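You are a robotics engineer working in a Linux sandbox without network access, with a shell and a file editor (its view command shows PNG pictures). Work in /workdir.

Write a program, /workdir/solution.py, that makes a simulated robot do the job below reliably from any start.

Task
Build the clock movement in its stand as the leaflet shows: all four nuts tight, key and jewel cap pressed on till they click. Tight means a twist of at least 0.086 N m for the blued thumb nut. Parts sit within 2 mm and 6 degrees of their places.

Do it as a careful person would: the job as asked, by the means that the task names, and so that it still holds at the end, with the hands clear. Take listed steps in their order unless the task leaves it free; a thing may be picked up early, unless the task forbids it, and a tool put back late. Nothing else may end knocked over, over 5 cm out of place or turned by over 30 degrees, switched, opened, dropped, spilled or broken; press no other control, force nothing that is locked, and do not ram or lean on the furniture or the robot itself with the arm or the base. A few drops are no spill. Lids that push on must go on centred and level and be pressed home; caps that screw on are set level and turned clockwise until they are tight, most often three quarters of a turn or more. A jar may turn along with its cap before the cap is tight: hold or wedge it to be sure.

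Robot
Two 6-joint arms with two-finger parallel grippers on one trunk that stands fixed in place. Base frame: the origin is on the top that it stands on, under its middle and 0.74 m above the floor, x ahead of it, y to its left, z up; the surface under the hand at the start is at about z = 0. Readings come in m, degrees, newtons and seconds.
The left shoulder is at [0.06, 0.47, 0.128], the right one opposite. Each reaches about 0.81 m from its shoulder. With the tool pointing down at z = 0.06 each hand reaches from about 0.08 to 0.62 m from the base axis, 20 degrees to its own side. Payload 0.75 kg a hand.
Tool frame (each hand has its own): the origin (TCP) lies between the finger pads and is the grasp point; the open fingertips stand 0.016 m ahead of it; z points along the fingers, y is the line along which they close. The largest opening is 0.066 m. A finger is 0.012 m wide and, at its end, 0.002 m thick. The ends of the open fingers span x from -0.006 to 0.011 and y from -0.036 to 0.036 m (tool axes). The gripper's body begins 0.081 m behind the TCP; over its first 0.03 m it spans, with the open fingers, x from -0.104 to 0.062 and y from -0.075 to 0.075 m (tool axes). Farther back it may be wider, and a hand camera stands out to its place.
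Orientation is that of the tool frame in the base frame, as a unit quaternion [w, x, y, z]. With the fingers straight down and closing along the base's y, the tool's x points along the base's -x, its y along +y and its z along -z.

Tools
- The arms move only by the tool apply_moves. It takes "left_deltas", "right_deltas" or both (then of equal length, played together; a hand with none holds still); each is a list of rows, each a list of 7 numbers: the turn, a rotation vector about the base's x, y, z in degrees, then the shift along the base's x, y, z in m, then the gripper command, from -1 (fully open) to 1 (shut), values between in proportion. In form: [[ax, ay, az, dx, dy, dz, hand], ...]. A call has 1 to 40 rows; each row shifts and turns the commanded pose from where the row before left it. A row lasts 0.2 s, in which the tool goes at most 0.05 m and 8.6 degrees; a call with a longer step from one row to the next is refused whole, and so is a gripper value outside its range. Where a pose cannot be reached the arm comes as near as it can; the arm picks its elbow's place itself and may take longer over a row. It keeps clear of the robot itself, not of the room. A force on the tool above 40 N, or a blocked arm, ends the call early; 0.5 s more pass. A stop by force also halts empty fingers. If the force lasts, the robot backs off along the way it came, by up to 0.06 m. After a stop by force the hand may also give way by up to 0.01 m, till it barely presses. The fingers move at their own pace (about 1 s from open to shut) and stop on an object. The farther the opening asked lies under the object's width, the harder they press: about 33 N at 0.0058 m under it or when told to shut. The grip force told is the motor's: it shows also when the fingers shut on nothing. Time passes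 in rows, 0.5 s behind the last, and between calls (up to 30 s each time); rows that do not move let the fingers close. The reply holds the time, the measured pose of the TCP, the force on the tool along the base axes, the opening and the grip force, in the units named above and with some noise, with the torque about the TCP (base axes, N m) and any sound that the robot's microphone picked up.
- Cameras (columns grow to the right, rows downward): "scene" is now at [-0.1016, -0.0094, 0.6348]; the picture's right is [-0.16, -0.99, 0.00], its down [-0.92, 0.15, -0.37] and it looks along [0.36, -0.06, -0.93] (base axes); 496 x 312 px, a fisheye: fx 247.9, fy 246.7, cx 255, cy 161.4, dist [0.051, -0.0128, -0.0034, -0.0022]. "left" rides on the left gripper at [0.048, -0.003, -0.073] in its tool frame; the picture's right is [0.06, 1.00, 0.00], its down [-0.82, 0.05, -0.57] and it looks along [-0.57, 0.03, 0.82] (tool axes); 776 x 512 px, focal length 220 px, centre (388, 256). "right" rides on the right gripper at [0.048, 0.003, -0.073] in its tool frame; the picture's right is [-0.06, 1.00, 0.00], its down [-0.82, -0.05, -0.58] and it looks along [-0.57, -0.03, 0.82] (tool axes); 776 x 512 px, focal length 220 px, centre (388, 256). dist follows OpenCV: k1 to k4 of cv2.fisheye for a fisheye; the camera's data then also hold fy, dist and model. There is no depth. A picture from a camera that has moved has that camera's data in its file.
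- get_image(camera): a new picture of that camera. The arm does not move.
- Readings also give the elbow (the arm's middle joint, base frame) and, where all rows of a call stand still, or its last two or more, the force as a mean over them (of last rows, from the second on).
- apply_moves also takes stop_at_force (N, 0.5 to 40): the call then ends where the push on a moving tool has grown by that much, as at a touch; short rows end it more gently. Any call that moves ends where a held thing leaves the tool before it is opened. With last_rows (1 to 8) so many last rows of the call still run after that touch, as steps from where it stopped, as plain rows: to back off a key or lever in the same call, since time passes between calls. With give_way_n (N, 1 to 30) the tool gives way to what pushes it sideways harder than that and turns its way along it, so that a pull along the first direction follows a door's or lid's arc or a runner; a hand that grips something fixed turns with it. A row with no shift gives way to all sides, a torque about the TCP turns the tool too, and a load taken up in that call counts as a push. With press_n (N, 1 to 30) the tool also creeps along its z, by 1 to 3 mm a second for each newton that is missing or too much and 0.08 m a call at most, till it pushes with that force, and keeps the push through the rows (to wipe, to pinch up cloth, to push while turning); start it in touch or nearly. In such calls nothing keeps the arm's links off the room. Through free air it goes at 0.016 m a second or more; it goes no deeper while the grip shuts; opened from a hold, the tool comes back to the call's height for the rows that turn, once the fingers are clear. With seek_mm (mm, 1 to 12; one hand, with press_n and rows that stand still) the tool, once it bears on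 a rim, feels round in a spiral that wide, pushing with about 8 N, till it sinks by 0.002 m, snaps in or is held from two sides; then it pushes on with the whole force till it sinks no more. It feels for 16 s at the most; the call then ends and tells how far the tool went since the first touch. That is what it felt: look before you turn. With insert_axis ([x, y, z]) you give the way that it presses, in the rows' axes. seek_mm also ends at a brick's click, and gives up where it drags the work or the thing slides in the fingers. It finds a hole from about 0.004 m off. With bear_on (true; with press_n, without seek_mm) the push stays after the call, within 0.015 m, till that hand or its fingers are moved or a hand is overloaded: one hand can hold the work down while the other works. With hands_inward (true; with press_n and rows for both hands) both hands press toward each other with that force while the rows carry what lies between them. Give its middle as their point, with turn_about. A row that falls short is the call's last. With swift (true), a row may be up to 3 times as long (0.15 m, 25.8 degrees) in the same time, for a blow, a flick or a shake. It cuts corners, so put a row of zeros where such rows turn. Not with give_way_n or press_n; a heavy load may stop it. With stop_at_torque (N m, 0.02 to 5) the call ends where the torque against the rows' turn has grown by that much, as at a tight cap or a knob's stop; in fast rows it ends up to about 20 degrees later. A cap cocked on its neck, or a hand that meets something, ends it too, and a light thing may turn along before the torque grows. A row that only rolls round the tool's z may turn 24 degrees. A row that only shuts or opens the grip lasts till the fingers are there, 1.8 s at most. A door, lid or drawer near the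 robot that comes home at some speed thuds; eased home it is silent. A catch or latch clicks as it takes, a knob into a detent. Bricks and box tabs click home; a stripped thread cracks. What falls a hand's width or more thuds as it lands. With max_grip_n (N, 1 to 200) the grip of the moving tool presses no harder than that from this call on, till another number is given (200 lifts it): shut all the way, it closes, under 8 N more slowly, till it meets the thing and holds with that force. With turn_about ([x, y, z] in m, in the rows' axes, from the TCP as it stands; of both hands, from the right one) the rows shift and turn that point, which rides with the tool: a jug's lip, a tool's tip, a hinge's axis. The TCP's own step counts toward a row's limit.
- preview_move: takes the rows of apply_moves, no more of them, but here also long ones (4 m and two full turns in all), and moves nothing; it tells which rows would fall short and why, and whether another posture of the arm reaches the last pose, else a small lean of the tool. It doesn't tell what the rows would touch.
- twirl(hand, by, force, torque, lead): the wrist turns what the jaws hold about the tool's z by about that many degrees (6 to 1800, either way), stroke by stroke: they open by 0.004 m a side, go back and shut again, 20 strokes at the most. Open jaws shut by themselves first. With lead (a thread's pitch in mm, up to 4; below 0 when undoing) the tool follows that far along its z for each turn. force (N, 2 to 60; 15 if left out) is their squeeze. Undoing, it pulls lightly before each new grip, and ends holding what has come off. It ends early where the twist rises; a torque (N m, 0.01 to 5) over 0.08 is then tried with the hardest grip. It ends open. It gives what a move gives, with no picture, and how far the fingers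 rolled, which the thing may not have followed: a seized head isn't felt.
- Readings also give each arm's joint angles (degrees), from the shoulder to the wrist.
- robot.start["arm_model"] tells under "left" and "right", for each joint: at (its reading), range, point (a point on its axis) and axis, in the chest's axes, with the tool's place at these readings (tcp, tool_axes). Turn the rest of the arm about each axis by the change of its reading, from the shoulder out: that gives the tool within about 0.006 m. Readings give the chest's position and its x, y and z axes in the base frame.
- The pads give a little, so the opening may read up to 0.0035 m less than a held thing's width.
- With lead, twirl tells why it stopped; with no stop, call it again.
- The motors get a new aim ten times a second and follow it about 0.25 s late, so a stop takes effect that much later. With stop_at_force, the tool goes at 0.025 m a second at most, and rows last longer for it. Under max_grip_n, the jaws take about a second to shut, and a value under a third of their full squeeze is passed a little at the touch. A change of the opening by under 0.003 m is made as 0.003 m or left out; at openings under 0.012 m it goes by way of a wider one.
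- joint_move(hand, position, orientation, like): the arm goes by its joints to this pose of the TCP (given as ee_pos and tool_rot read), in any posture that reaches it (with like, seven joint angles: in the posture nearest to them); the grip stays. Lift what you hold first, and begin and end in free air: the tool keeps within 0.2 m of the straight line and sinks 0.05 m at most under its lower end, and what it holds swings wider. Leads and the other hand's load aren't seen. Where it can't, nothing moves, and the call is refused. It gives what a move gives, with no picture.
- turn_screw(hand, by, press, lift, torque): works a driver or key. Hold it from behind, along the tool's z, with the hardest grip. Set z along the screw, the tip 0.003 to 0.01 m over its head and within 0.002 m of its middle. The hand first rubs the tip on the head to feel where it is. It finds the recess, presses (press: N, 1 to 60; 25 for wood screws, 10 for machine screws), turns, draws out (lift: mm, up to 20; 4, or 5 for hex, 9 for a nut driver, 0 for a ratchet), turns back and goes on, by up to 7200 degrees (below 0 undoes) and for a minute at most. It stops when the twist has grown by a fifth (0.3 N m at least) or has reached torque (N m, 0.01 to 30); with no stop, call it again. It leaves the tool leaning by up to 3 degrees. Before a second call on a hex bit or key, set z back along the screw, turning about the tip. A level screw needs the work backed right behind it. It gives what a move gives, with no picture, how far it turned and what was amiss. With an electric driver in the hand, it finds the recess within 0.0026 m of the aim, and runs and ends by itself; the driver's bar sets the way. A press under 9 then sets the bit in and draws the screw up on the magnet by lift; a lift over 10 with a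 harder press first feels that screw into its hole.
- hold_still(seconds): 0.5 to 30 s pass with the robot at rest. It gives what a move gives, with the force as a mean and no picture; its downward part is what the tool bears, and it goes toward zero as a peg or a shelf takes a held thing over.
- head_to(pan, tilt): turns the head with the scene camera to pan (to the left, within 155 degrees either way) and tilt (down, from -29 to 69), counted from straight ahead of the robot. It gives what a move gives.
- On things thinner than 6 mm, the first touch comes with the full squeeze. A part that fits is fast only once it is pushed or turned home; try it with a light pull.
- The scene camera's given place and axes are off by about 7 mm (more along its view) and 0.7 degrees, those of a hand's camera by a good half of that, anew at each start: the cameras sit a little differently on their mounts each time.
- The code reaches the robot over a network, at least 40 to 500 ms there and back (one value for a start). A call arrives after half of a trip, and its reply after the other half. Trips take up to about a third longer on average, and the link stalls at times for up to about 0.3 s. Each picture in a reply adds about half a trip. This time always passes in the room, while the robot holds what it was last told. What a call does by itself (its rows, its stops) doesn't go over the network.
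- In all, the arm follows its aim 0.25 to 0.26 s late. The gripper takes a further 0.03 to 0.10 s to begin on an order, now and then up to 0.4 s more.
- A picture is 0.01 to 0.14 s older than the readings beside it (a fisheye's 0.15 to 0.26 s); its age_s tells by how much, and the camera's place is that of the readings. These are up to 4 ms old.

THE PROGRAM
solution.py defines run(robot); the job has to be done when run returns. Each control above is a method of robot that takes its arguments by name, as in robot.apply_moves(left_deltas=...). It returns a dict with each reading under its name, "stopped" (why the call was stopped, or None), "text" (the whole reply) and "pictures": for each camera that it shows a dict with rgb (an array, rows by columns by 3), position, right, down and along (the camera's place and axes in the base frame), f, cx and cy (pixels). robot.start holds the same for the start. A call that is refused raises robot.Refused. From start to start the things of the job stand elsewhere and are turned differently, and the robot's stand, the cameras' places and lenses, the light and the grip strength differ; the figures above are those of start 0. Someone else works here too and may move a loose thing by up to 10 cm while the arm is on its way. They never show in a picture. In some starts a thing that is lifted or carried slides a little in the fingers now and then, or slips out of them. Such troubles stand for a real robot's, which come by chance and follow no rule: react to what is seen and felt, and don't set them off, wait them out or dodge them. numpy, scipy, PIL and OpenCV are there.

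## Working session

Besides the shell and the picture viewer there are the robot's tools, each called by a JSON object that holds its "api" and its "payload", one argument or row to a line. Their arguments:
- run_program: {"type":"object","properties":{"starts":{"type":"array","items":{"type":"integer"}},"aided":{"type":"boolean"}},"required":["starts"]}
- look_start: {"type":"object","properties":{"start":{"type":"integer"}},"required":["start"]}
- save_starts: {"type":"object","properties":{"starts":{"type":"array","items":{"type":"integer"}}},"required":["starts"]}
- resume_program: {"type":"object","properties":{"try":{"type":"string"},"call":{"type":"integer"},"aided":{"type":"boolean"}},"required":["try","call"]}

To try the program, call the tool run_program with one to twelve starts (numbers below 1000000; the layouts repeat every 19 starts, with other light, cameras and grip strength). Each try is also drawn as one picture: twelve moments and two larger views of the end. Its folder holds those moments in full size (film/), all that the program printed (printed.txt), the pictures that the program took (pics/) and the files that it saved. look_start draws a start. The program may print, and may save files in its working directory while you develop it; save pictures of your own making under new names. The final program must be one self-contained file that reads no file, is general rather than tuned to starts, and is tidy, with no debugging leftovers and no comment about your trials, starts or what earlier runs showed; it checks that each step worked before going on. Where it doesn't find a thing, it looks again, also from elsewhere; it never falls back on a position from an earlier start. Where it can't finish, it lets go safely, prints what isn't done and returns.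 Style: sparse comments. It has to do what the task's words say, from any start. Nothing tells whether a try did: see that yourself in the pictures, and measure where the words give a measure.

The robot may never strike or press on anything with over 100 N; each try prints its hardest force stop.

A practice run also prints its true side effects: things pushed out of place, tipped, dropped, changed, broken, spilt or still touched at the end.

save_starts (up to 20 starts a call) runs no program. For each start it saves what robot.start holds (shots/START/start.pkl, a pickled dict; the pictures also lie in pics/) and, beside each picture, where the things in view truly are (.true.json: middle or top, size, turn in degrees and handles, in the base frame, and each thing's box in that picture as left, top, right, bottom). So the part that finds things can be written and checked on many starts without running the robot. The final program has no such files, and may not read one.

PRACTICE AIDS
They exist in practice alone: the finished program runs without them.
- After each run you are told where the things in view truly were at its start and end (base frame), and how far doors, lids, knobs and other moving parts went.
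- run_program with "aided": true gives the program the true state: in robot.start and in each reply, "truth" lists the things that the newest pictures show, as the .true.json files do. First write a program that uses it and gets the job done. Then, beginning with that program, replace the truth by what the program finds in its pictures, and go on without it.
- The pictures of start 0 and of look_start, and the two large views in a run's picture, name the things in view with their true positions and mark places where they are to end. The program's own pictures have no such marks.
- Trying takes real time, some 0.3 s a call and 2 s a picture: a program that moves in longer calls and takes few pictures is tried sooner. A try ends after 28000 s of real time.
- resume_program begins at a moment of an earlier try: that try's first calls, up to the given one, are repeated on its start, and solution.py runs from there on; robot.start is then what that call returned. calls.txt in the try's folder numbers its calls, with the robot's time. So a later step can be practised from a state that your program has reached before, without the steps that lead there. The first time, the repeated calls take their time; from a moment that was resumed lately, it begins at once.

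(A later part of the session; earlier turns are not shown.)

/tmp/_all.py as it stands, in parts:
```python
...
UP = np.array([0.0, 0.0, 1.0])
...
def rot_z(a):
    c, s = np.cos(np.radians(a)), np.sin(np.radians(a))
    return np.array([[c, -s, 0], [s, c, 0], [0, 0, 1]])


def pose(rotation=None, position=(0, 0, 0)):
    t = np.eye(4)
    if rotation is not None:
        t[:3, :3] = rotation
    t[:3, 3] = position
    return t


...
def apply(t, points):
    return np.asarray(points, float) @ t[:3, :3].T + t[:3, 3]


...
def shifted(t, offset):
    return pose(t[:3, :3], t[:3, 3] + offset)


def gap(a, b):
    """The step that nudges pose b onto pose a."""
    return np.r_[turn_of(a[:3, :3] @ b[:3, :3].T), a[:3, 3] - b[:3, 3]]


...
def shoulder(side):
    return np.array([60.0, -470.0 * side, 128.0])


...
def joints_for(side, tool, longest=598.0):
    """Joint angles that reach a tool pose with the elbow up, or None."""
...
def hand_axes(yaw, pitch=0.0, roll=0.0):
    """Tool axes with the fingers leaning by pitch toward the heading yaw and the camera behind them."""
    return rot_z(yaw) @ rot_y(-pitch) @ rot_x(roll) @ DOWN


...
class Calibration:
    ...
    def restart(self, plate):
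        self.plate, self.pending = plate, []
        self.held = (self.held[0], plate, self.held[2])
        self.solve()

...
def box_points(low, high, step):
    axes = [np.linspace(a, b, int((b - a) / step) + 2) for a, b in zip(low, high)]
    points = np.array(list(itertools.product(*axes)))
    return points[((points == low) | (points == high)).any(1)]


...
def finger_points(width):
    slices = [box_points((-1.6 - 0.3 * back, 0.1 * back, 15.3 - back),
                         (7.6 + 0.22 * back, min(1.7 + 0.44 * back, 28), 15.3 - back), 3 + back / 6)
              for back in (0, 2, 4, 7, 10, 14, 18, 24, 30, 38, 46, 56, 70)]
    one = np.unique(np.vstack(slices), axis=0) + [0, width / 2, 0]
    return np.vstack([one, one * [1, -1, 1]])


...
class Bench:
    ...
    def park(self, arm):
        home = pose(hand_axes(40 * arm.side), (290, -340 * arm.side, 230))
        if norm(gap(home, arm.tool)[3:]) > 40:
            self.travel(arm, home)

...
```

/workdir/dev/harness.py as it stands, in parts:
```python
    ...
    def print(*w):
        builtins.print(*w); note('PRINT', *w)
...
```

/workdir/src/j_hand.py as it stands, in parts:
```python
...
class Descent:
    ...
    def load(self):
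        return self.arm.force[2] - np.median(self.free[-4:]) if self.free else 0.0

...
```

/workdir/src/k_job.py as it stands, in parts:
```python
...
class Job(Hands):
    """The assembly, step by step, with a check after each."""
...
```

```bash
cd /workdir/runs; echo == 18; sed -n '/winding key at/,$p' 032_start18/notes.txt | grep -v "peck\|lower\|press" | cut -c1-170 | head -36; echo == 15; grep -B5 -A3 "did not get down" 032_start15/notes.txt | cut -c1-170; echo == 9;  grep -B8 -A3 "way was not" 032_start9/notes.txt | cut -c1-170; grep STOPPED 032_*/notes.txt | cut -c1-200 | head
```

```text
== 18
[1499s 194p 1544m] winding key at [475. 179.   6.] tilt 91 left 90 -80 cost 9.8 ('RELAY', array([143., -19.,   5.]), 90)
[1503s 195p 1548m]    sight 0.63 [ 0.1  0.1 -0.3  0.  -0.1 -0.4]
[1505s 196p 1550m]    sight 0.6 [-0.1  0.1  0.1 -0.1 -0.  -0.2]
[1507s 196p 1557m]    reach [ 0.1 -0.1  0.   0.8  0.1  0.6] -0.4
[1509s 197p 1561m]    follow 0 0.51 [ 0.1 -0.4 -1.7] [-0.   0.5 -0. ] [0.51 0.5  0.5  0.52 0.53 0.51 0.53 0.49]
[1513s 198p 1564m]    follow 0 0.51 [0.3 0.9 1.2] [-0.  -0.4  0.1] [0.51 0.52 0.52 0.52 0.52 0.52 0.52 0.52]
[1540s 206p 1593m] identify 6 0 [('winding key', array([151.,  -4.,   6.]), 106, np.float64(0.51))] -> [('winding key', array([151.,  -3.,   5.]), 107, np.float64(0.62))]
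[1541s 206p 1593m] winding key at [151.  -3.   5.] tilt 107 left 90 -80 cost 9.7 ('RELAY', array([143., -19.,   5.]), 90)
[1545s 207p 1596m]    sight 0.57 [ 0.7 -0.9  0.3  0.4 -0.8 -0. ]
[1546s 208p 1598m]    sight 0.57 [ 0.8 -0.2 -0.1 -0.2  0.  -0.3]
[1548s 208p 1603m]    reach [-0.1  0.2 -0.1 -0.  -0.2 -0.6] -0.9
[1552s 209p 1607m]    follow 0 0.57 [ 0.2 -2.2  0.4] [0.8 0.1 0.9] [0.57 0.55 0.52 0.54 0.54 0.55 0.57 0.6  0.6 ]
[1552s 209p 1608m]    STOPPED left stopped in row 1 (left hand): the held thing left the tool; the commanded pose is now the  [149. -11.  92.] [-1.7  2.2 -0.3]
[1552s 209p 1608m] PRINT Trying again: the winding key is not in the fingers.
[1571s 215p 1624m] identify 6 1 [] -> []
[1571s 215p 1624m] winding key at [137. -10.   5.] tilt 90 right 90 -62 cost 7.9 direct
[1575s 216p 1626m]    sight 0.64 [-0.8  0.5 -0.4  0.4  0.4 -1.5]
[1577s 217p 1628m]    sight 0.6 [ 0.6 -0.   0.1 -0.2 -0.1  0.9]
[1580s 217p 1635m]    reach [ 0.2  0.2  0.1 -0.4 -0.3  0.2] -1.0
[1582s 217p 1638m]    STOPPED right stopped in row 1 (right hand): the held thing left the tool; the commanded pose is now the [139.  -8.  55.] [ 0.2  1.3 -1.2]
[1583s 218p 1639m] PRINT Trying again: the winding key is not in the fingers.
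[1610s 226p 1659m] identify 6 0 [('winding key', array([152.,   5.,   5.]), 90, np.float64(0.49))] -> [('winding key', array([152.,   5.,   5.]), 91, np.float64(0.51))]
[1611s 226p 1659m] winding key at [152.   5.   5.] tilt 91 left 90 -62 cost 7.5 direct
[1616s 227p 1662m]    sight 0.62 [-0.7 -0.  -0.4  0.4  0.3 -1.8]
[1618s 228p 1664m]    sight 0.56 [-0.3 -0.1 -0.1 -0.2 -0.5  0.9]
[1620s 228p 1669m]    reach [-0.  -0.1  0.4 -0.  -0.3  1.1] 3.8
[1624s 229p 1673m]    follow 0.06 0.64 [ 1.2  2.5 -1. ] [0.2 0.2 1. ] [0.58 0.62 0.62 0.44 0.64 0.56 0.64 0.64]
[1632s 230p 1677m]    follow 0 0.63 [ 0.1 -0.4 -0.3] [-0.1  0.1  0.1] [0.63 0.64 0.63 0.64 0.64 0.64 0.64 0.63]
[1636s 231p 1679m]    follow 0 0.7 [0.1 0.1 0.2] [ 0.  -0.1  0.1] [0.7  0.7  0.7  0.71 0.7  0.71 0.71 0.7 ]
[1641s 232p 1685m]    follow 0 0.75 [ 0.  -0.1 -0.1] [0. 0. 0.] [0.75 0.75 0.74 0.75 0.75 0.75 0.75 0.74]
[1675s 233p 1705m]    inspect 0.6 0.59 [ -0.3   0.7 177.6  -0.3   0.5   0.7] [0.6  0.59 0.58 0.38 0.2  0.18]
[1696s 235p 1728m]    inspect 0.53 0.52 [ 0.4 -0.4 -2.4 -0.   0.1  0.1] [0.53 0.53 0.34 0.3  0.25 0.25]
[1696s 235p 1728m] PRINT The movement is built.
== 15
[1186s 157p 1294m]    inspect 0.76 0.83 [-0.3 -0.2 -0.  -0.1  0.2 -0. ] [0.76 0.74 0.15]
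[1186s 157p 1294m] thumb nut at [  73. -324.    6.] tilt 0 right 315 10 cost 0.7 direct
[1191s 158p 1299m]    sight 0.85 [-0.  -0.   0.   0.3  0.  -0.4]
[1192s 159p 1301m]    sight 0.86 [-0.1 -0.  -0.   0.1 -0.1 -0.2]
[1201s 159p 1326m]    reach [  0.3   0.2   0.    0.2  -0.3 -27.3] -3.2
[1201s 159p 1326m] PRINT Trying again: the fingers did not get down beside the thumb nut.
[1213s 165p 1341m] identify 3 1 [] -> []
[1213s 165p 1341m] thumb nut at [  73. -324.    7.] tilt 0 right 330 20 cost 1.1 direct
[1217s 166p 1346m]    sight 0.84 [ 0.   0.   0.  -0.1 -0.1 -0.3]
[1218s 167p 1348m]    sight 0.84 [ 0.   0.1  0.   0.  -0.  -0.1]
[1226s 167p 1370m]    reach [-0.2  0.1  0.6  0.3 -0.5 -3.8] -0.5
[1226s 167p 1370m] PRINT Trying again: the fingers did not get down beside the thumb nut.
[1227s 167p 1372m]    STOPPED right stopped in row 1 (right hand): the arm was blocked (hand on the robot's body); the command [  72. -316.   26.] [0.1 3.6 1.7]
[1239s 173p 1385m] identify 4 1 [] -> []
[1239s 173p 1385m] thumb nut at [  73. -323.    7.] tilt 0 right 90 -10 cost 1.6 direct
== 9
[1902s 233p 1623m]    lower [-0.4 -5.7  0.6] 1.9 [-0.7 -1.8  4.2]
[1903s 233p 1624m]    lower [-1.1 -4.6  0.1] 2.6 [0.1 2.2 4.9]
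[1925s 239p 1642m] identify 13 1 [] -> []
[1926s 239p 1642m] winding key at [97. 94.  6.] tilt 91 right 90 -55 cost 8.4 direct
[1931s 240p 1645m]    sight 0.68 [-1.  -0.3 -0.5  1.   0.6 -0.8]
[1933s 241p 1647m]    sight 0.65 [-0.2  0.4  0.4  0.  -0.3  0.6]
[1937s 241p 1656m]    reach [ 0.1 -0.1  0.2 -0.2  0.  -0.4] -0.3
[1940s 242p 1660m]    follow 0 0.61 [ 0.4 -1.3 -0.7] [0.6 0.2 0.2] [0.61 0.61 0.61 0.61 0.61 0.61 0.62 0.6 ]
[1945s 242p 1663m] PRINT Trying again: the way was not free.
[1954s 243p 1668m]    follow 0 0.59 [ 0.  -0.1 -0.3] [-0.1  0.  -0.1] [0.59 0.59 0.59 0.59 0.59 0.59 0.59 0.57]
[1960s 243p 1676m]    lower [-0.3 -8.3  0.1] -2.0 [0.  3.1 1.7]
[1980s 249p 1691m] identify 15 1 [] -> []
032_start0/notes.txt:[1543s 175p 1423m]    STOPPED left stopped in row 7 (left hand): the held thing left the tool; the commanded pose is now the  [357. 176.  67.] [ 5.  -5.1  2. ]
032_start0/notes.txt:[1679s 198p 1539m]    STOPPED left stopped in row 1 (left hand): the held thing left the tool; the commanded pose is now the  [231. 351.  29.] [-0.7  0.6 -0.8]
032_start15/notes.txt:[1227s 167p 1372m]    STOPPED right stopped in row 1 (right hand): the arm was blocked (hand on the robot's body); the command [  72. -316.   26.] [0.1 3.6 1.7]
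032_start15/notes.txt:[1424s 180p 1569m]    STOPPED right stopped in row 4 (right hand): the held thing left the tool; the commanded pose is now the [313. -10.  90.] [-2.3 -4.1 -0.8]
032_start18/notes.txt:[1552s 209p 1608m]    STOPPED left stopped in row 1 (left hand): the held thing left the tool; the commanded pose is now the  [149. -11.  92.] [-1.7  2.2 -0.3]
032_start18/notes.txt:[1582s 217p 1638m]    STOPPED right stopped in row 1 (right hand): the held thing left the tool; the commanded pose is now the [139.  -8.  55.] [ 0.2  1.3 -1.2]
```

```bash
cd /workdir; cat > dev/mv.py <<'E'
import pickle,sys,numpy as np
np.set_printoptions(precision=1,suppress=True,linewidth=220)
M=pickle.load(open(f'/workdir/runs/{sys.argv[1]}/moves.pkl','rb'))
for i in range(int(sys.argv[2])-1,int(sys.argv[3])):
    m=M[i];print(i+1,m['arm'][0],m['n'],'step',m['step'][3:],'at',m['tool'][:3,3],'q',m['q'].round().astype(int),'w',round(m['width'],1),'F',m['force'],str(m['stopped'] or '')[:60])
E
cat > /tmp/y2.py <<'E'
import pickle,sys
L=pickle.load(open(f'/workdir/runs/{sys.argv[1]}/log.pkl','rb'))[0]
for n in range(int(sys.argv[3]),int(sys.argv[4])+1):
    for t in L[n-1]['truth'] or []:
        if sys.argv[2] in t['name']: print(n,[round(v*1000,1) for v in t['centre']],t['yaw'],t['tilt'])
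E
python /tmp/y2.py 032_start16 "winding key" 205 221; python /tmp/y2.py 032_start16 "plate" 220 221; grep -n -i "snap\|click" runs/032_start16/calls.txt | tail -3 | cut -c1-200; echo; python dev/mv.py 032_start9 1660 1664; echo; python dev/mv.py 032_start15 1299 1306;python dev/mv.py 032_start15 1368 1373; echo;  python dev/mv.py 032_start15 1566 1570; grep -B3 -A5 "1569m" runs/032_start15/notes.txt | cut -c1-150
```

```text
1660 r 2 step [0. 0. 0.] at [97.8 99.5 72.5] q [ 78  31  82  32  46 -62] w 8.8 F [ 1.8  7.4 -4.3] 
1661 r 32 step [ 243.6 -140.1   66.8] at [339.6 -38.8 163.7] q [ 44  59  18  43 125  54] w 8.8 F [-4.4 -4.3 -0.7] 
1662 r 4 step [ -0.1  -8.6 -29.2] at [337.6 -40.  161.5] q [ 44  58  19  44 125  54] w 8.8 F [2.2 2.7 1.8] 
1663 r 3 step [  1.9  -7.3 -27.1] at [336.  -41.6 159.5] q [ 44  58  20  44 126  55] w 8.8 F [ 0.9 -0.1  0.2] 
1664 r 5 step [-0.6  0.2 39.6] at [337.3 -40.8 187.8] q [ 43  44  39  41 113  40] w 8.8 F [19.2 18.   3.3] 

1299 r 2 step [0. 0. 0.] at [  73.6 -322.    81.8] q [ 92 -29 147  -7  69 136] w 65.5 F [0.2 0.5 3.6] 
1300 r 6 step [ -1.   -2.  -44.4] at [  73.6 -322.    81.7] q [ 92 -29 147  -7  69 136] w 65.5 F [-0.4 -0.7  4.1] 
1301 r 2 step [0. 0. 0.] at [  73.5 -322.1   81.6] q [ 92 -29 147  -7  69 136] w 65.5 F [1.2 0.3 3.9] 
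1302 r 1 step [0. 0. 0.] at [  73.5 -322.6   80.2] q [ 93 -28 147  -7  69 137] w 32.5 F [ 0.8 -0.9  1.6] 
1303 r 5 step [-0.1 -0.7 -6. ] at [  73.4 -323.2   75.7] q [ 94 -28 148  -8  68 138] w 32.5 F [0.  1.3 3.8] 
1304 r 5 step [-0.  -0.4 -6. ] at [  73.  -323.4   69.6] q [ 94 -27 149  -9  66 140] w 32.5 F [0.  0.3 4.3] 
1305 r 5 step [ 0.2 -0.3 -6. ] at [  74.1 -323.8   63.7] q [ 94 -26 150  -9  64 140] w 32.5 F [0.5 2.  5.7] 
1306 r 5 step [-0.5 -0.1 -6. ] at [  73.4 -324.4   57.6] q [ 95 -26 151  -9  63 140] w 32.5 F [1.1 0.7 4.5] 
1368 r 3 step [ 0.2 -0.4 -2.8] at [  70.4 -321.9   25.9] q [106 -14 152 -18  58 144] w 32.2 F [-2.5  2.1  4.3] 
1369 r 3 step [ 0.2 -0.3 -2.7] at [  70.4 -321.9   25.9] q [106 -14 152 -18  58 144] w 32.2 F [-3.4  1.7  4.3] 
1370 r 3 step [ 0.2 -0.3 -2.7] at [  70.4 -321.9   25.9] q [106 -14 152 -18  58 144] w 32.2 F [-2.6  2.1  3.8] 
1371 r 1 step [0. 0. 0.] at [  71.4 -316.9   26.3] q [105 -14 151 -19  57 142] w 44.4 F [ 2.   8.1 -0.2] 
1372 r 7 step [ 0.8  0.2 55. ] at [  71.6 -315.8   26.5] q [105 -14 151 -19  57 142] w 45.5 F [0.1 3.6 1.7] stopped in row 1 (right hand): the arm was blocked (hand on 
1373 r 1 step [0. 0. 0.] at [  73.7 -307.    28.3] q [105 -14 150 -20  56 141] w 62.9 F [ 5.6 14.3 -4.8] 

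1566 r 1 step [0. 0. 0.] at [324.6 -11.8  89.8] q [  61   39   58   -2   84 -139] w 17.7 F [5.4 9.8 0. ] 
1567 r 4 step [0. 0. 0.] at [324.5 -11.9  89.6] q [ 61  38  59  -2  83 -70] w 17.7 F [4.1 7.4 0.3] 
1568 r 4 step [0. 0. 0.] at [323.9 -13.1  89.5] q [61 38 59 -2 84  0] w 17.4 F [-1.8 -3.4 -0.5] 
1569 r 4 step [0. 0. 0.] at [312.5 -10.4  90.3] q [62 39 59 -2 85 61] w 0.0 F [-2.3 -4.1 -0.8] stopped in row 4 (right hand): the held thing left the tool;
1570 r 1 step [0. 0. 0.] at [312.3 -11.2  90.5] q [62 39 59 -2 85 61] w 29.9 F [ -5.9 -11.2  -3.1] 
[1380s 180p 1532m]    stroke 280 [0.2 0.4 0.7] 17.7 0.02 None
[1396s 180p 1549m]    stroke 280 [-0.5 -1.1  2.4] 17.4 0.03 None
[1412s 180p 1560m]    stroke 280 [0.4 0.7 1.2] 17.7 0.02 None
[1424s 180p 1569m]    STOPPED right stopped in row 4 (right hand): the held thing left the tool; the commanded pose is now the [313. -10.  90.] [-2.3 
[1424s 180p 1569m]    stroke 140 [-11.6   1.3  -0.7] 0.0 0.03 stopped in row 4 (right hand): the held thing left the tool; the commanded pose is now t
[1440s 180p 1591m]    twists [0.   0.1  0.08 0.14 0.2  0.23] 17.7 17.7
[1443s 181p 1596m]    inspect 0.59 0.83 [-0.3 -0.2 -0.  -0.1  0.   0.4] [0.59 0.58 0.48]
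[1447s 183p 1599m]    inspect 0.78 0.38 [ 0.2  0.  -1.9 -0.1  0.1 -0.5] [0.78]
[1447s 183p 1599m] balance wheel at [178. 200.   7.] tilt 0 left 345 20 cost 1.1 direct
[1451s 184p 1602m]    sight 0.87 [-0.  -0.   0.   0.5 -0.3 -1. ]
```

View /workdir/runs/032_start15/film.png

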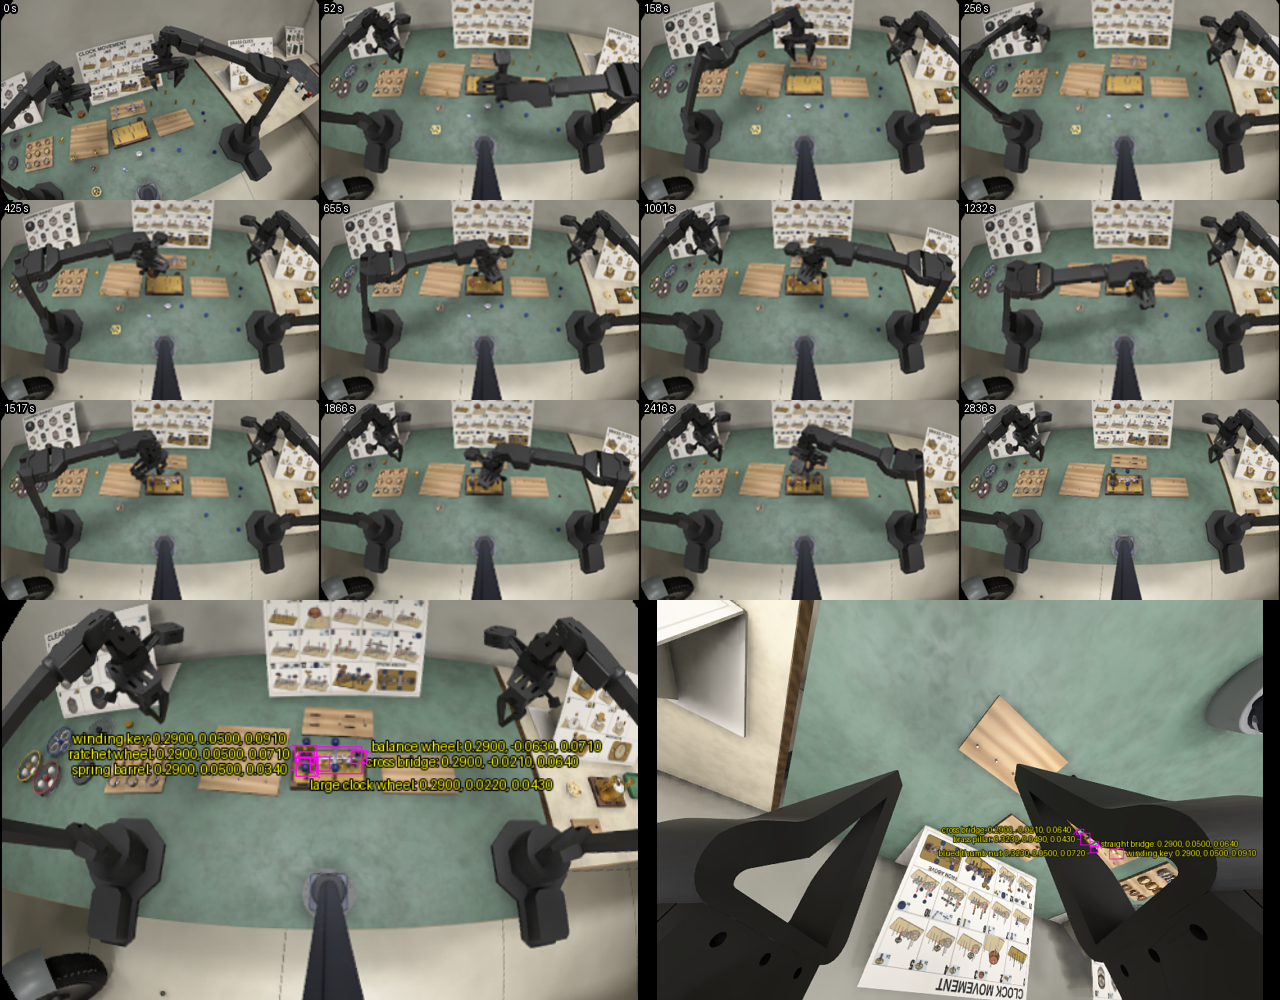

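```bash
cd /workdir; python - <<'E'
import pickle
L=pickle.load(open('runs/032_start16/log.pkl','rb'))[0]
for n in (205,206,207,210,213,216,221):
    T=L[n-1]['truth'];print(n,T and [t['name'][:9] for t in T])
E
tail -3 runs/032_start16/calls.txt | cut -c1-250; ls runs/032_start16; grep -c . runs/032_start16/calls.txt
cat > solution.py <<'E'
import sys;sys.path.insert(0,'/workdir/dev')
from phys import *
def run(robot):
    b=Job(robot);R,Lf=b.arms;b.calibration.restart(pose(rot_z(-90),(290,0,24)))
    b.park(Lf);b.park(R)
    out=[]
    def prev(arm,tools,grip):
        rows=[];last=arm.read
        for t in tools:
            s=gap(t,last);rows.append([*map(float,s[:3]),*map(float,s[3:]/1000),grip]);last=t
        return robot.preview_move(**{arm.name+'_deltas':rows})
    for k,(rad,az,yaw,pitch,w) in enumerate(itertools.product((130,146,165),(30,85,120),range(0,360,30),(-20,0,20),(32,))):
        p=shoulder(1)*[1,1,0]+rot_z(az)[:,0]*rad+UP*21
        tool=pose(hand_axes(yaw,pitch),p)
        if joints_for(1,tool) is None: continue
        r=prev(R,[shifted(tool,UP*130),shifted(tool,UP*60),tool],1-w/33)
        out.append((rad,az,yaw,pitch,w,r['text']))
    print(list(r))
    pickle.dump(out,open('prev.pkl','wb'))
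E
```

```text
205 ['spring ba', 'large clo', 'medium cl', 'small clo', 'escape wh', 'pallet an', 'brass pil', 'brass pil', 'brass pil', 'straight ', 'cross bri', 'ratchet w', 'balance w', 'blued thu', 'blued thu', 'blued thu']
206 ['spring ba', 'large clo', 'medium cl', 'small clo', 'escape wh', 'pallet an', 'brass pil', 'brass pil', 'brass pil', 'brass pil', 'straight ', 'cross bri', 'ratchet w', 'balance w', 'blued thu', 'blued thu']
207 ['spring ba', 'large clo', 'medium cl', 'small clo', 'escape wh', 'pallet an', 'brass pil', 'brass pil', 'brass pil', 'brass pil', 'straight ', 'cross bri', 'ratchet w', 'balance w', 'blued thu', 'blued thu']
210 ['spring ba', 'large clo', 'medium cl', 'small clo', 'escape wh', 'pallet an', 'brass pil', 'brass pil', 'brass pil', 'brass pil', 'straight ', 'cross bri', 'ratchet w', 'balance w', 'blued thu', 'blued thu']
213 ['spring ba', 'large clo', 'medium cl', 'small clo', 'escape wh', 'pallet an', 'brass pil', 'brass pil', 'brass pil', 'brass pil', 'straight ', 'cross bri', 'ratchet w', 'balance w', 'blued thu', 'blued thu']
216 ['spring ba', 'large clo', 'medium cl', 'small clo', 'escape wh', 'pallet an', 'brass pil', 'brass pil', 'brass pil', 'brass pil', 'straight ', 'cross bri', 'ratchet w', 'balance w', 'blued thu', 'blued thu']
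221 ['spring ba', 'large clo', 'medium cl', 'small clo', 'escape wh', 'pallet an', 'brass pil', 'brass pil', 'brass pil', 'brass pil', 'straight ', 'cross bri', 'ratchet w', 'balance w', 'blued thu', 'blued thu']
2064 3211.7 s apply_moves
2065 3214.9 s apply_moves
2066 3215.9 s apply_moves
calls.txt
film
film.png
log.pkl
moves.pkl
notes.txt
pics
printed.txt
solution.py
state.pkl
2066
```

{"api": "run_program", "payload": {
  "starts": [15],
  "aided": true
}}

```text
start 15: the program ran to its end; ended at 21 s after 93 calls; force stops 0; side effects: none; picture: runs/033_start15/film.png
truly, at the start (base frame, m): spring barrel middle [0.493, 0.233, 0.01], turned -147.0 degrees; large clock wheel middle [0.071, 0.2, 0.019], turned 176.0 degrees; medium clock wheel middle [0.243, 0.282, 0.027], turned -140.0 degrees; small clock wheel middle [0.242, 0.168, 0.027], turned -62.0 degrees; escape wheel middle [0.174, -0.014, 0.019], turned -88.0 degrees; brass pillar middle [0.471, -0.245, 0.019], turned 151.0 degrees; brass pillar middle [0.389, -0.271, 0.019], turned 115.0 degrees; brass pillar middle [0.421, -0.146, 0.019], turned -22.0 degrees; brass pillar middle [0.355, -0.359, 0.019], turned -76.0 degrees; straight bridge middle [0.44, 0.038, 0.02], turned -93.0 degrees; cross bridge middle [0.435, -0.059, 0.021], turned -93.0 degrees; ratchet wheel middle [0.357, -0.065, 0.004], turned -2.0 degrees; balance wheel middle [0.177, 0.198, 0.005], turned -120.0 degrees; blued thumb nut middle [0.072, -0.325, 0.006], turned -7.0 degrees; blued thumb nut middle [0.28, -0.379, 0.006], turned 150.0 degrees; blued thumb nut middle [0.184, -0.076, 0.006], turned -85.0 degrees
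truly, at the end (base frame, m): spring barrel middle [0.493, 0.233, 0.01], turned -147.0 degrees; large clock wheel middle [0.071, 0.2, 0.019], turned 176.0 degrees; medium clock wheel middle [0.243, 0.282, 0.027], turned -140.0 degrees; small clock wheel middle [0.242, 0.168, 0.027], turned -62.0 degrees; escape wheel middle [0.174, -0.014, 0.019], turned -88.0 degrees; pallet anchor middle [0.129, 0.058, 0.019], turned 100.0 degrees; brass pillar middle [0.471, -0.245, 0.019], turned 151.0 degrees; brass pillar middle [0.389, -0.271, 0.019], turned 115.0 degrees; brass pillar middle [0.421, -0.146, 0.019], turned -22.0 degrees; brass pillar middle [0.355, -0.359, 0.019], turned -76.0 degrees; straight bridge middle [0.44, 0.038, 0.02], turned -93.0 degrees; cross bridge middle [0.435, -0.059, 0.021], turned -93.0 degrees; ratchet wheel middle [0.357, -0.065, 0.004], turned -2.0 degrees; balance wheel middle [0.177, 0.198, 0.005], turned -120.0 degrees; blued thumb nut middle [0.072, -0.325, 0.006], turned -7.0 degrees; blued thumb nut middle [0.28, -0.379, 0.006], turned 150.0 degrees
['stopped', 'text', 'every row is in reach', 'truth', 'pictures']
```

```bash
cd /workdir; python - <<'E'
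import pickle,collections
O=pickle.load(open('runs/033_start15/prev.pkl','rb'))
print(len(O));c=collections.Counter(o[5][:60] for o in O)
bad=[o for o in O if 'every row is in reach' not in o[5]]
print(len(bad));
for o in bad[:2]+bad[-1:]: print(o)
for o in O: print(o[:4],'ok' if o not in bad else 'X',end='; ')
E
```

```text
91
61
(130, 30, 0, -20, 32, "right hand would fall short: row 2, 3 (row 2: the arm would meet the robot's body; short by 0.016 m and 0.0 degrees; no clear posture reaches the last pose from here)")
(130, 30, 60, -20, 32, "right hand would fall short: row 2, 3 (row 2: the arm would meet the robot's body; short by 0.017 m and 0.0 degrees; no clear posture reaches the last pose from here)")
(165, 120, 270, 20, 32, 'right hand would fall short: row 1, 2, 3 (row 1: joint 6 at its end (1 is at the shoulder); short by 0.045 m and 18.0 degrees; another posture of the arm reaches the last pose)')
(130, 30, 0, -20) X; (130, 30, 30, -20) ok; (130, 30, 60, -20) X; (130, 30, 90, -20) X; (130, 30, 150, 20) X; (130, 30, 180, 20) X; (130, 30, 240, 20) X; (130, 30, 270, 20) X; (130, 30, 330, -20) X; (130, 85, 30, -20) X; (130, 85, 60, -20) X; (130, 85, 90, -20) ok; (130, 85, 120, -20) X; (130, 85, 210, 20) X; (130, 85, 240, 20) X; (130, 85, 300, 20) X; (130, 120, 0, 20) X; (130, 120, 60, -20) X; (130, 120, 90, -20) X; (130, 120, 120, -20) ok; (130, 120, 150, -20) X; (130, 120, 180, -20) X; (130, 120, 240, 20) X; (130, 120, 270, 20) X; (130, 120, 330, 20) X; (146, 30, 0, -20) ok; (146, 30, 30, -20) ok; (146, 30, 60, -20) ok; (146, 30, 90, -20) X; (146, 30, 150, 20) X; (146, 30, 180, 20) ok; (146, 30, 240, 20) ok; (146, 30, 270, 20) X; (146, 30, 330, -20) X; (146, 85, 30, -20) X; (146, 85, 60, -20) ok; (146, 85, 90, -20) ok; (146, 85, 120, -20) X; (146, 85, 150, -20)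 X; (146, 85, 210, 20) X; (146, 85, 240, 20) X; (146, 85, 300, 20) X; (146, 85, 330, 20) X; (146, 120, 0, 20) X; (146, 120, 60, -20) X; (146, 120, 90, -20) ok; (146, 120, 120, -20) ok; (146, 120, 150, -20) ok; (146, 120, 180, -20) X; (146, 120, 240, 20) X; (146, 120, 270, 20) X; (146, 120, 330, 20) ok; (165, 30, 0, -20) ok; (165, 30, 30, -20) ok; (165, 30, 60, -20) ok; (165, 30, 90, -20) X; (165, 30, 120, -20) X; (165, 30, 120, 20) X; (165, 30, 150, 20) X; (165, 30, 180, 20) ok; (165, 30, 240, 20) ok; (165, 30, 270, 20) X; (165, 30, 300, -20) X; (165, 30, 300, 20) X; (165, 30, 330, -20) X; (165, 85, 0, -20) X; (165, 85, 0, 20) X; (165, 85, 30, -20) ok; (165, 85, 60, -20) ok; (165, 85, 90, -20) ok; (165, 85, 120, -20) ok; (165, 85, 150, -20) X; (165, 85, 180, -20) X; (165, 85, 180, 20) X; (165, 85, 210, 20) ok; (165, 85, 240, 20) X; (165, 85, 300, 20) ok; (165, 85, 330, 20) X; (165, 120, 0, 20) ok; (165, 120, 30, -20) X; (165, 120, 30, 20) X; (165, 120, 60, -20) X; (165, 120, 90, -20) ok; (165, 120, 120, -20) ok; (165, 120, 150, -20) ok; (165, 120, 180, -20) X; (165, 120, 210, -20) X; (165, 120, 210, 20) X; (165, 120, 240, 20) X; (165, 120, 270, 20) X; (165, 120, 330, 20) ok; 
```

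```bash
cd /workdir; cat > /tmp/g1.py <<'E'
import sys;sys.path.insert(0,'/workdir/dev')
from phys import *
O=pickle.load(open('runs/033_start15/prev.pkl','rb'));rows=[]
for rad,az,yaw,pitch,w,text in O:
    ok='every row' in text
    if not ok and "robot's body" not in text: continue
    p=shoulder(1)*[1,1,0]+rot_z(az)[:,0]*rad+UP*21;tool=pose(hand_axes(yaw,pitch),p)
    d=[np.hypot(*(apply(tool,P)-shoulder(1))[:,:2].T).min() for P in (box_points((-28,-75,-100),(28,75,-81),14),box_points((36, -14, -100), (62, 14, -73),14),box_points((-104, -25, -150), (-40, 25, -85),14),finger_points(32))]
    rows.append((round(d[0]),round(d[1]),round(d[2]),round(d[3]),'ok' if ok else text.split('short: ')[1][:10]+text.split('short by')[1][:7],rad,az,yaw,pitch))
for r in sorted(rows): print(*r)
E
python /tmp/g1.py
```

```text
76 104 158 93 row 2, 3 ( 0.016  130 30 330 -20
76 104 158 93 row 2, 3 ( 0.018  130 30 90 -20
76 104 158 93 row 2, 3 ( 0.02 m 130 120 180 -20
76 104 158 93 row 2, 3 ( 0.022  130 120 60 -20
76 158 88 93 row 2, 3 ( 0.017  130 30 270 20
76 158 88 93 row 2, 3 ( 0.018  130 30 150 20
76 158 88 93 row 2, 3 ( 0.025  130 120 0 20
82 101 163 95 row 2, 3 ( 0.02 m 130 85 30 -20
82 162 82 95 row 2, 3 ( 0.019  130 85 210 20
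85 122 167 106 row 2, 3 ( 0.016  146 85 150 -20
85 169 107 106 row 2, 3 ( 0.009  146 85 330 20
89 151 149 120 row 3 (row 0.043  165 85 180 -20
89 157 139 120 row 3 (row 0.045  165 85 0 20
90 119 173 108 row 2, 3 ( 0.016  146 30 330 -20
90 119 173 108 row 2, 3 ( 0.018  146 30 90 -20
90 119 173 108 row 2, 3 ( 0.018  146 120 180 -20
90 119 173 108 row 2, 3 ( 0.021  146 120 60 -20
90 151 155 121 row 3 (row 0.041  165 120 210 -20
90 151 155 121 row 3 (row 0.046  165 30 300 -20
90 151 155 121 row 3 (row 0.046  165 120 30 -20
90 151 155 121 row 3 (row 0.047  165 30 120 -20
90 162 140 121 row 3 (row 0.042  165 120 30 20
90 162 140 121 row 3 (row 0.045  165 30 120 20
90 162 140 121 row 3 (row 0.046  165 120 210 20
90 162 140 121 row 3 (row 0.05 m 165 30 300 20
90 173 102 108 row 2, 3 ( 0.015  146 30 150 20
90 173 102 108 row 2, 3 ( 0.016  146 30 270 20
90 173 102 108 row 2, 3 ( 0.021  146 120 0 20
91 150 161 121 row 3 (row 0.022  165 85 0 -20
91 167 139 121 row 3 (row 0.018  165 85 180 20
96 117 178 110 row 3 (row 0.034  146 85 30 -20
96 177 96 111 row 3 (row 0.032  146 85 210 20
103 140 185 125 row 3 (row 0.023  165 85 150 -20
103 187 125 125 row 3 (row 0.012  165 85 330 20
108 95 180 107 row 2, 3 ( 0.022  130 85 120 -20
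108 138 190 127 row 3 (row 0.012  165 120 180 -20
108 138 190 127 row 3 (row 0.021  165 30 330 -20
108 138 190 127 row 3 (row 0.021  165 120 60 -20
108 138 190 127 row 3 (row 0.036  165 30 90 -20
108 176 62 108 row 2, 3 ( 0.02 m 130 85 300 20
108 191 119 127 ok 165 120 0 20
108 191 119 127 row 3 (row 0.016  165 30 150 20
108 191 119 127 row 3 (row 0.026  165 30 270 20
113 136 195 129 ok 165 85 30 -20
113 196 113 130 ok 165 85 210 20
114 94 184 110 row 2, 3 ( 0.016  130 30 0 -20
114 94 184 110 row 2, 3 ( 0.017  130 30 60 -20
114 94 184 110 row 2, 3 ( 0.018  130 120 150 -20
114 94 184 110 row 2, 3 ( 0.022  130 120 90 -20
114 179 59 112 row 2, 3 ( 0.015  130 30 180 20
114 179 59 112 row 2, 3 ( 0.016  130 30 240 20
114 179 59 112 row 2, 3 ( 0.019  130 120 330 20
119 94 187 112 row 3 (row 0.036  130 85 60 -20
121 111 195 122 row 3 (row 0.017  146 85 120 -20
121 192 78 123 row 3 (row 0.022  146 85 300 20
128 110 199 125 ok 146 30 0 -20
128 110 199 125 ok 146 30 60 -20
128 110 199 125 ok 146 120 90 -20
128 110 199 125 ok 146 120 150 -20
128 194 75 127 ok 146 30 180 20
128 194 75 127 ok 146 30 240 20
128 194 75 127 ok 146 120 330 20
131 96 196 117 ok 130 85 90 -20
132 97 197 119 ok 130 30 30 -20
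132 97 197 119 ok 130 120 120 -20
134 110 202 128 ok 146 85 60 -20
138 130 213 140 ok 165 85 120 -20
138 210 96 142 ok 165 85 300 20
144 129 217 144 ok 165 30 0 -20
144 129 217 144 ok 165 30 60 -20
144 129 217 144 ok 165 120 90 -20
144 129 217 144 ok 165 120 150 -20
144 213 94 145 ok 165 30 180 20
144 213 94 145 ok 165 30 240 20
144 213 94 145 ok 165 120 330 20
147 112 212 133 ok 146 85 90 -20
148 113 213 135 ok 146 30 30 -20
148 113 213 135 ok 146 120 120 -20
151 129 221 146 ok 165 85 60 -20
166 131 231 152 ok 165 85 90 -20
167 132 232 153 ok 165 30 30 -20
167 132 232 153 ok 165 120 120 -20
```

```bash
cd /workdir/runs; for r in 029_start{1,5,8,10} 032_start*; do echo -n "$r: "; sed -n '/jewel cap at/,$p' $r/notes.txt | grep "inspect\| at \[\|adjust\|press" | sed -E 's/^\[[^]]*\] *//' | awk '/ at \[/{printf "| %s p%s ", $2, $(NF-3); next} /inspect/{gsub(/[][]/," ");printf "I(%s,%s) ", $6,$9; next} /adjust/{printf "A "} /press/{printf "."}'; echo; done; sed -n '/winding key at/,$p' 032_start9/notes.txt | grep "winding key at\|PRINT" | cut -c1-150
```

```text
029_start1: | cap p10 I(0.1,0.2) | key p-62 | key p-62 I(0.1,0.3) 
029_start5: | cap p10 I(0.,0.5) | key parray([134., | key p-62 I(-180.,1.3) .I(180.,-0.3) 
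029_start8: | cap p10 I(0.,0.1) | key p-55 I(0.7,1.7) .I(0.4,-0.1) 
029_start10: | cap p10 I(0.,1.3) | key p-62 I(-3.3,1.7) A I(0.1,1.2) 
032_start0: | cap p10 I(-0.,1.5) ..I(-0.1,0.5) | key p-62 | key p-55 I(1.6,1.6) ..I(0.8,0.) 
032_start15: | cap p10 I(0.,1.3) .I(-0.,0.5) | key p-62 I(0.,-0.3) 
032_start16: | cap p10 I(0.,0.9) .I(0.,0.5) | key p55 I(174.1,1.7) A I(3.2,2.2) A I(6.8,0.8) A I(6.8,0.4) A I(6.7,0.1) A 
032_start17: | cap p20 I(0.,-0.1) | key p-62 I(179.7,-0.1) 
032_start18: | cap p10 I(0.,1.2) | key parray([143., | key parray([143., | key p-62 | key p-62 I(177.6,0.7) .I(-2.4,0.1) 
032_start9: | cap p10 I(0.1,0.7) | key p84., | key p89., | key p-55 | key p55 I(2.5,1.7) ..I(1.6,0.8) 
[1807s 217p 1525m] winding key at [438.  20.   4.] tilt 90 left 90 -62 cost 10.8 ('RELAY', array([ 84., 103.,   5.]), 90)
[1865s 229p 1575m] winding key at [99. 95.  5.] tilt 106 right 90 -70 cost 9.9 ('RELAY', array([ 89., 108.,   5.]), 90)
[1926s 239p 1642m] winding key at [97. 94.  6.] tilt 91 right 90 -55 cost 8.4 direct
[1945s 242p 1663m] PRINT Trying again: the way was not free.
[1983s 250p 1693m] winding key at [103. -86.   5.] tilt 90 right 270 55 cost 10.0 direct
[2054s 258p 1758m] PRINT The movement is built.
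```

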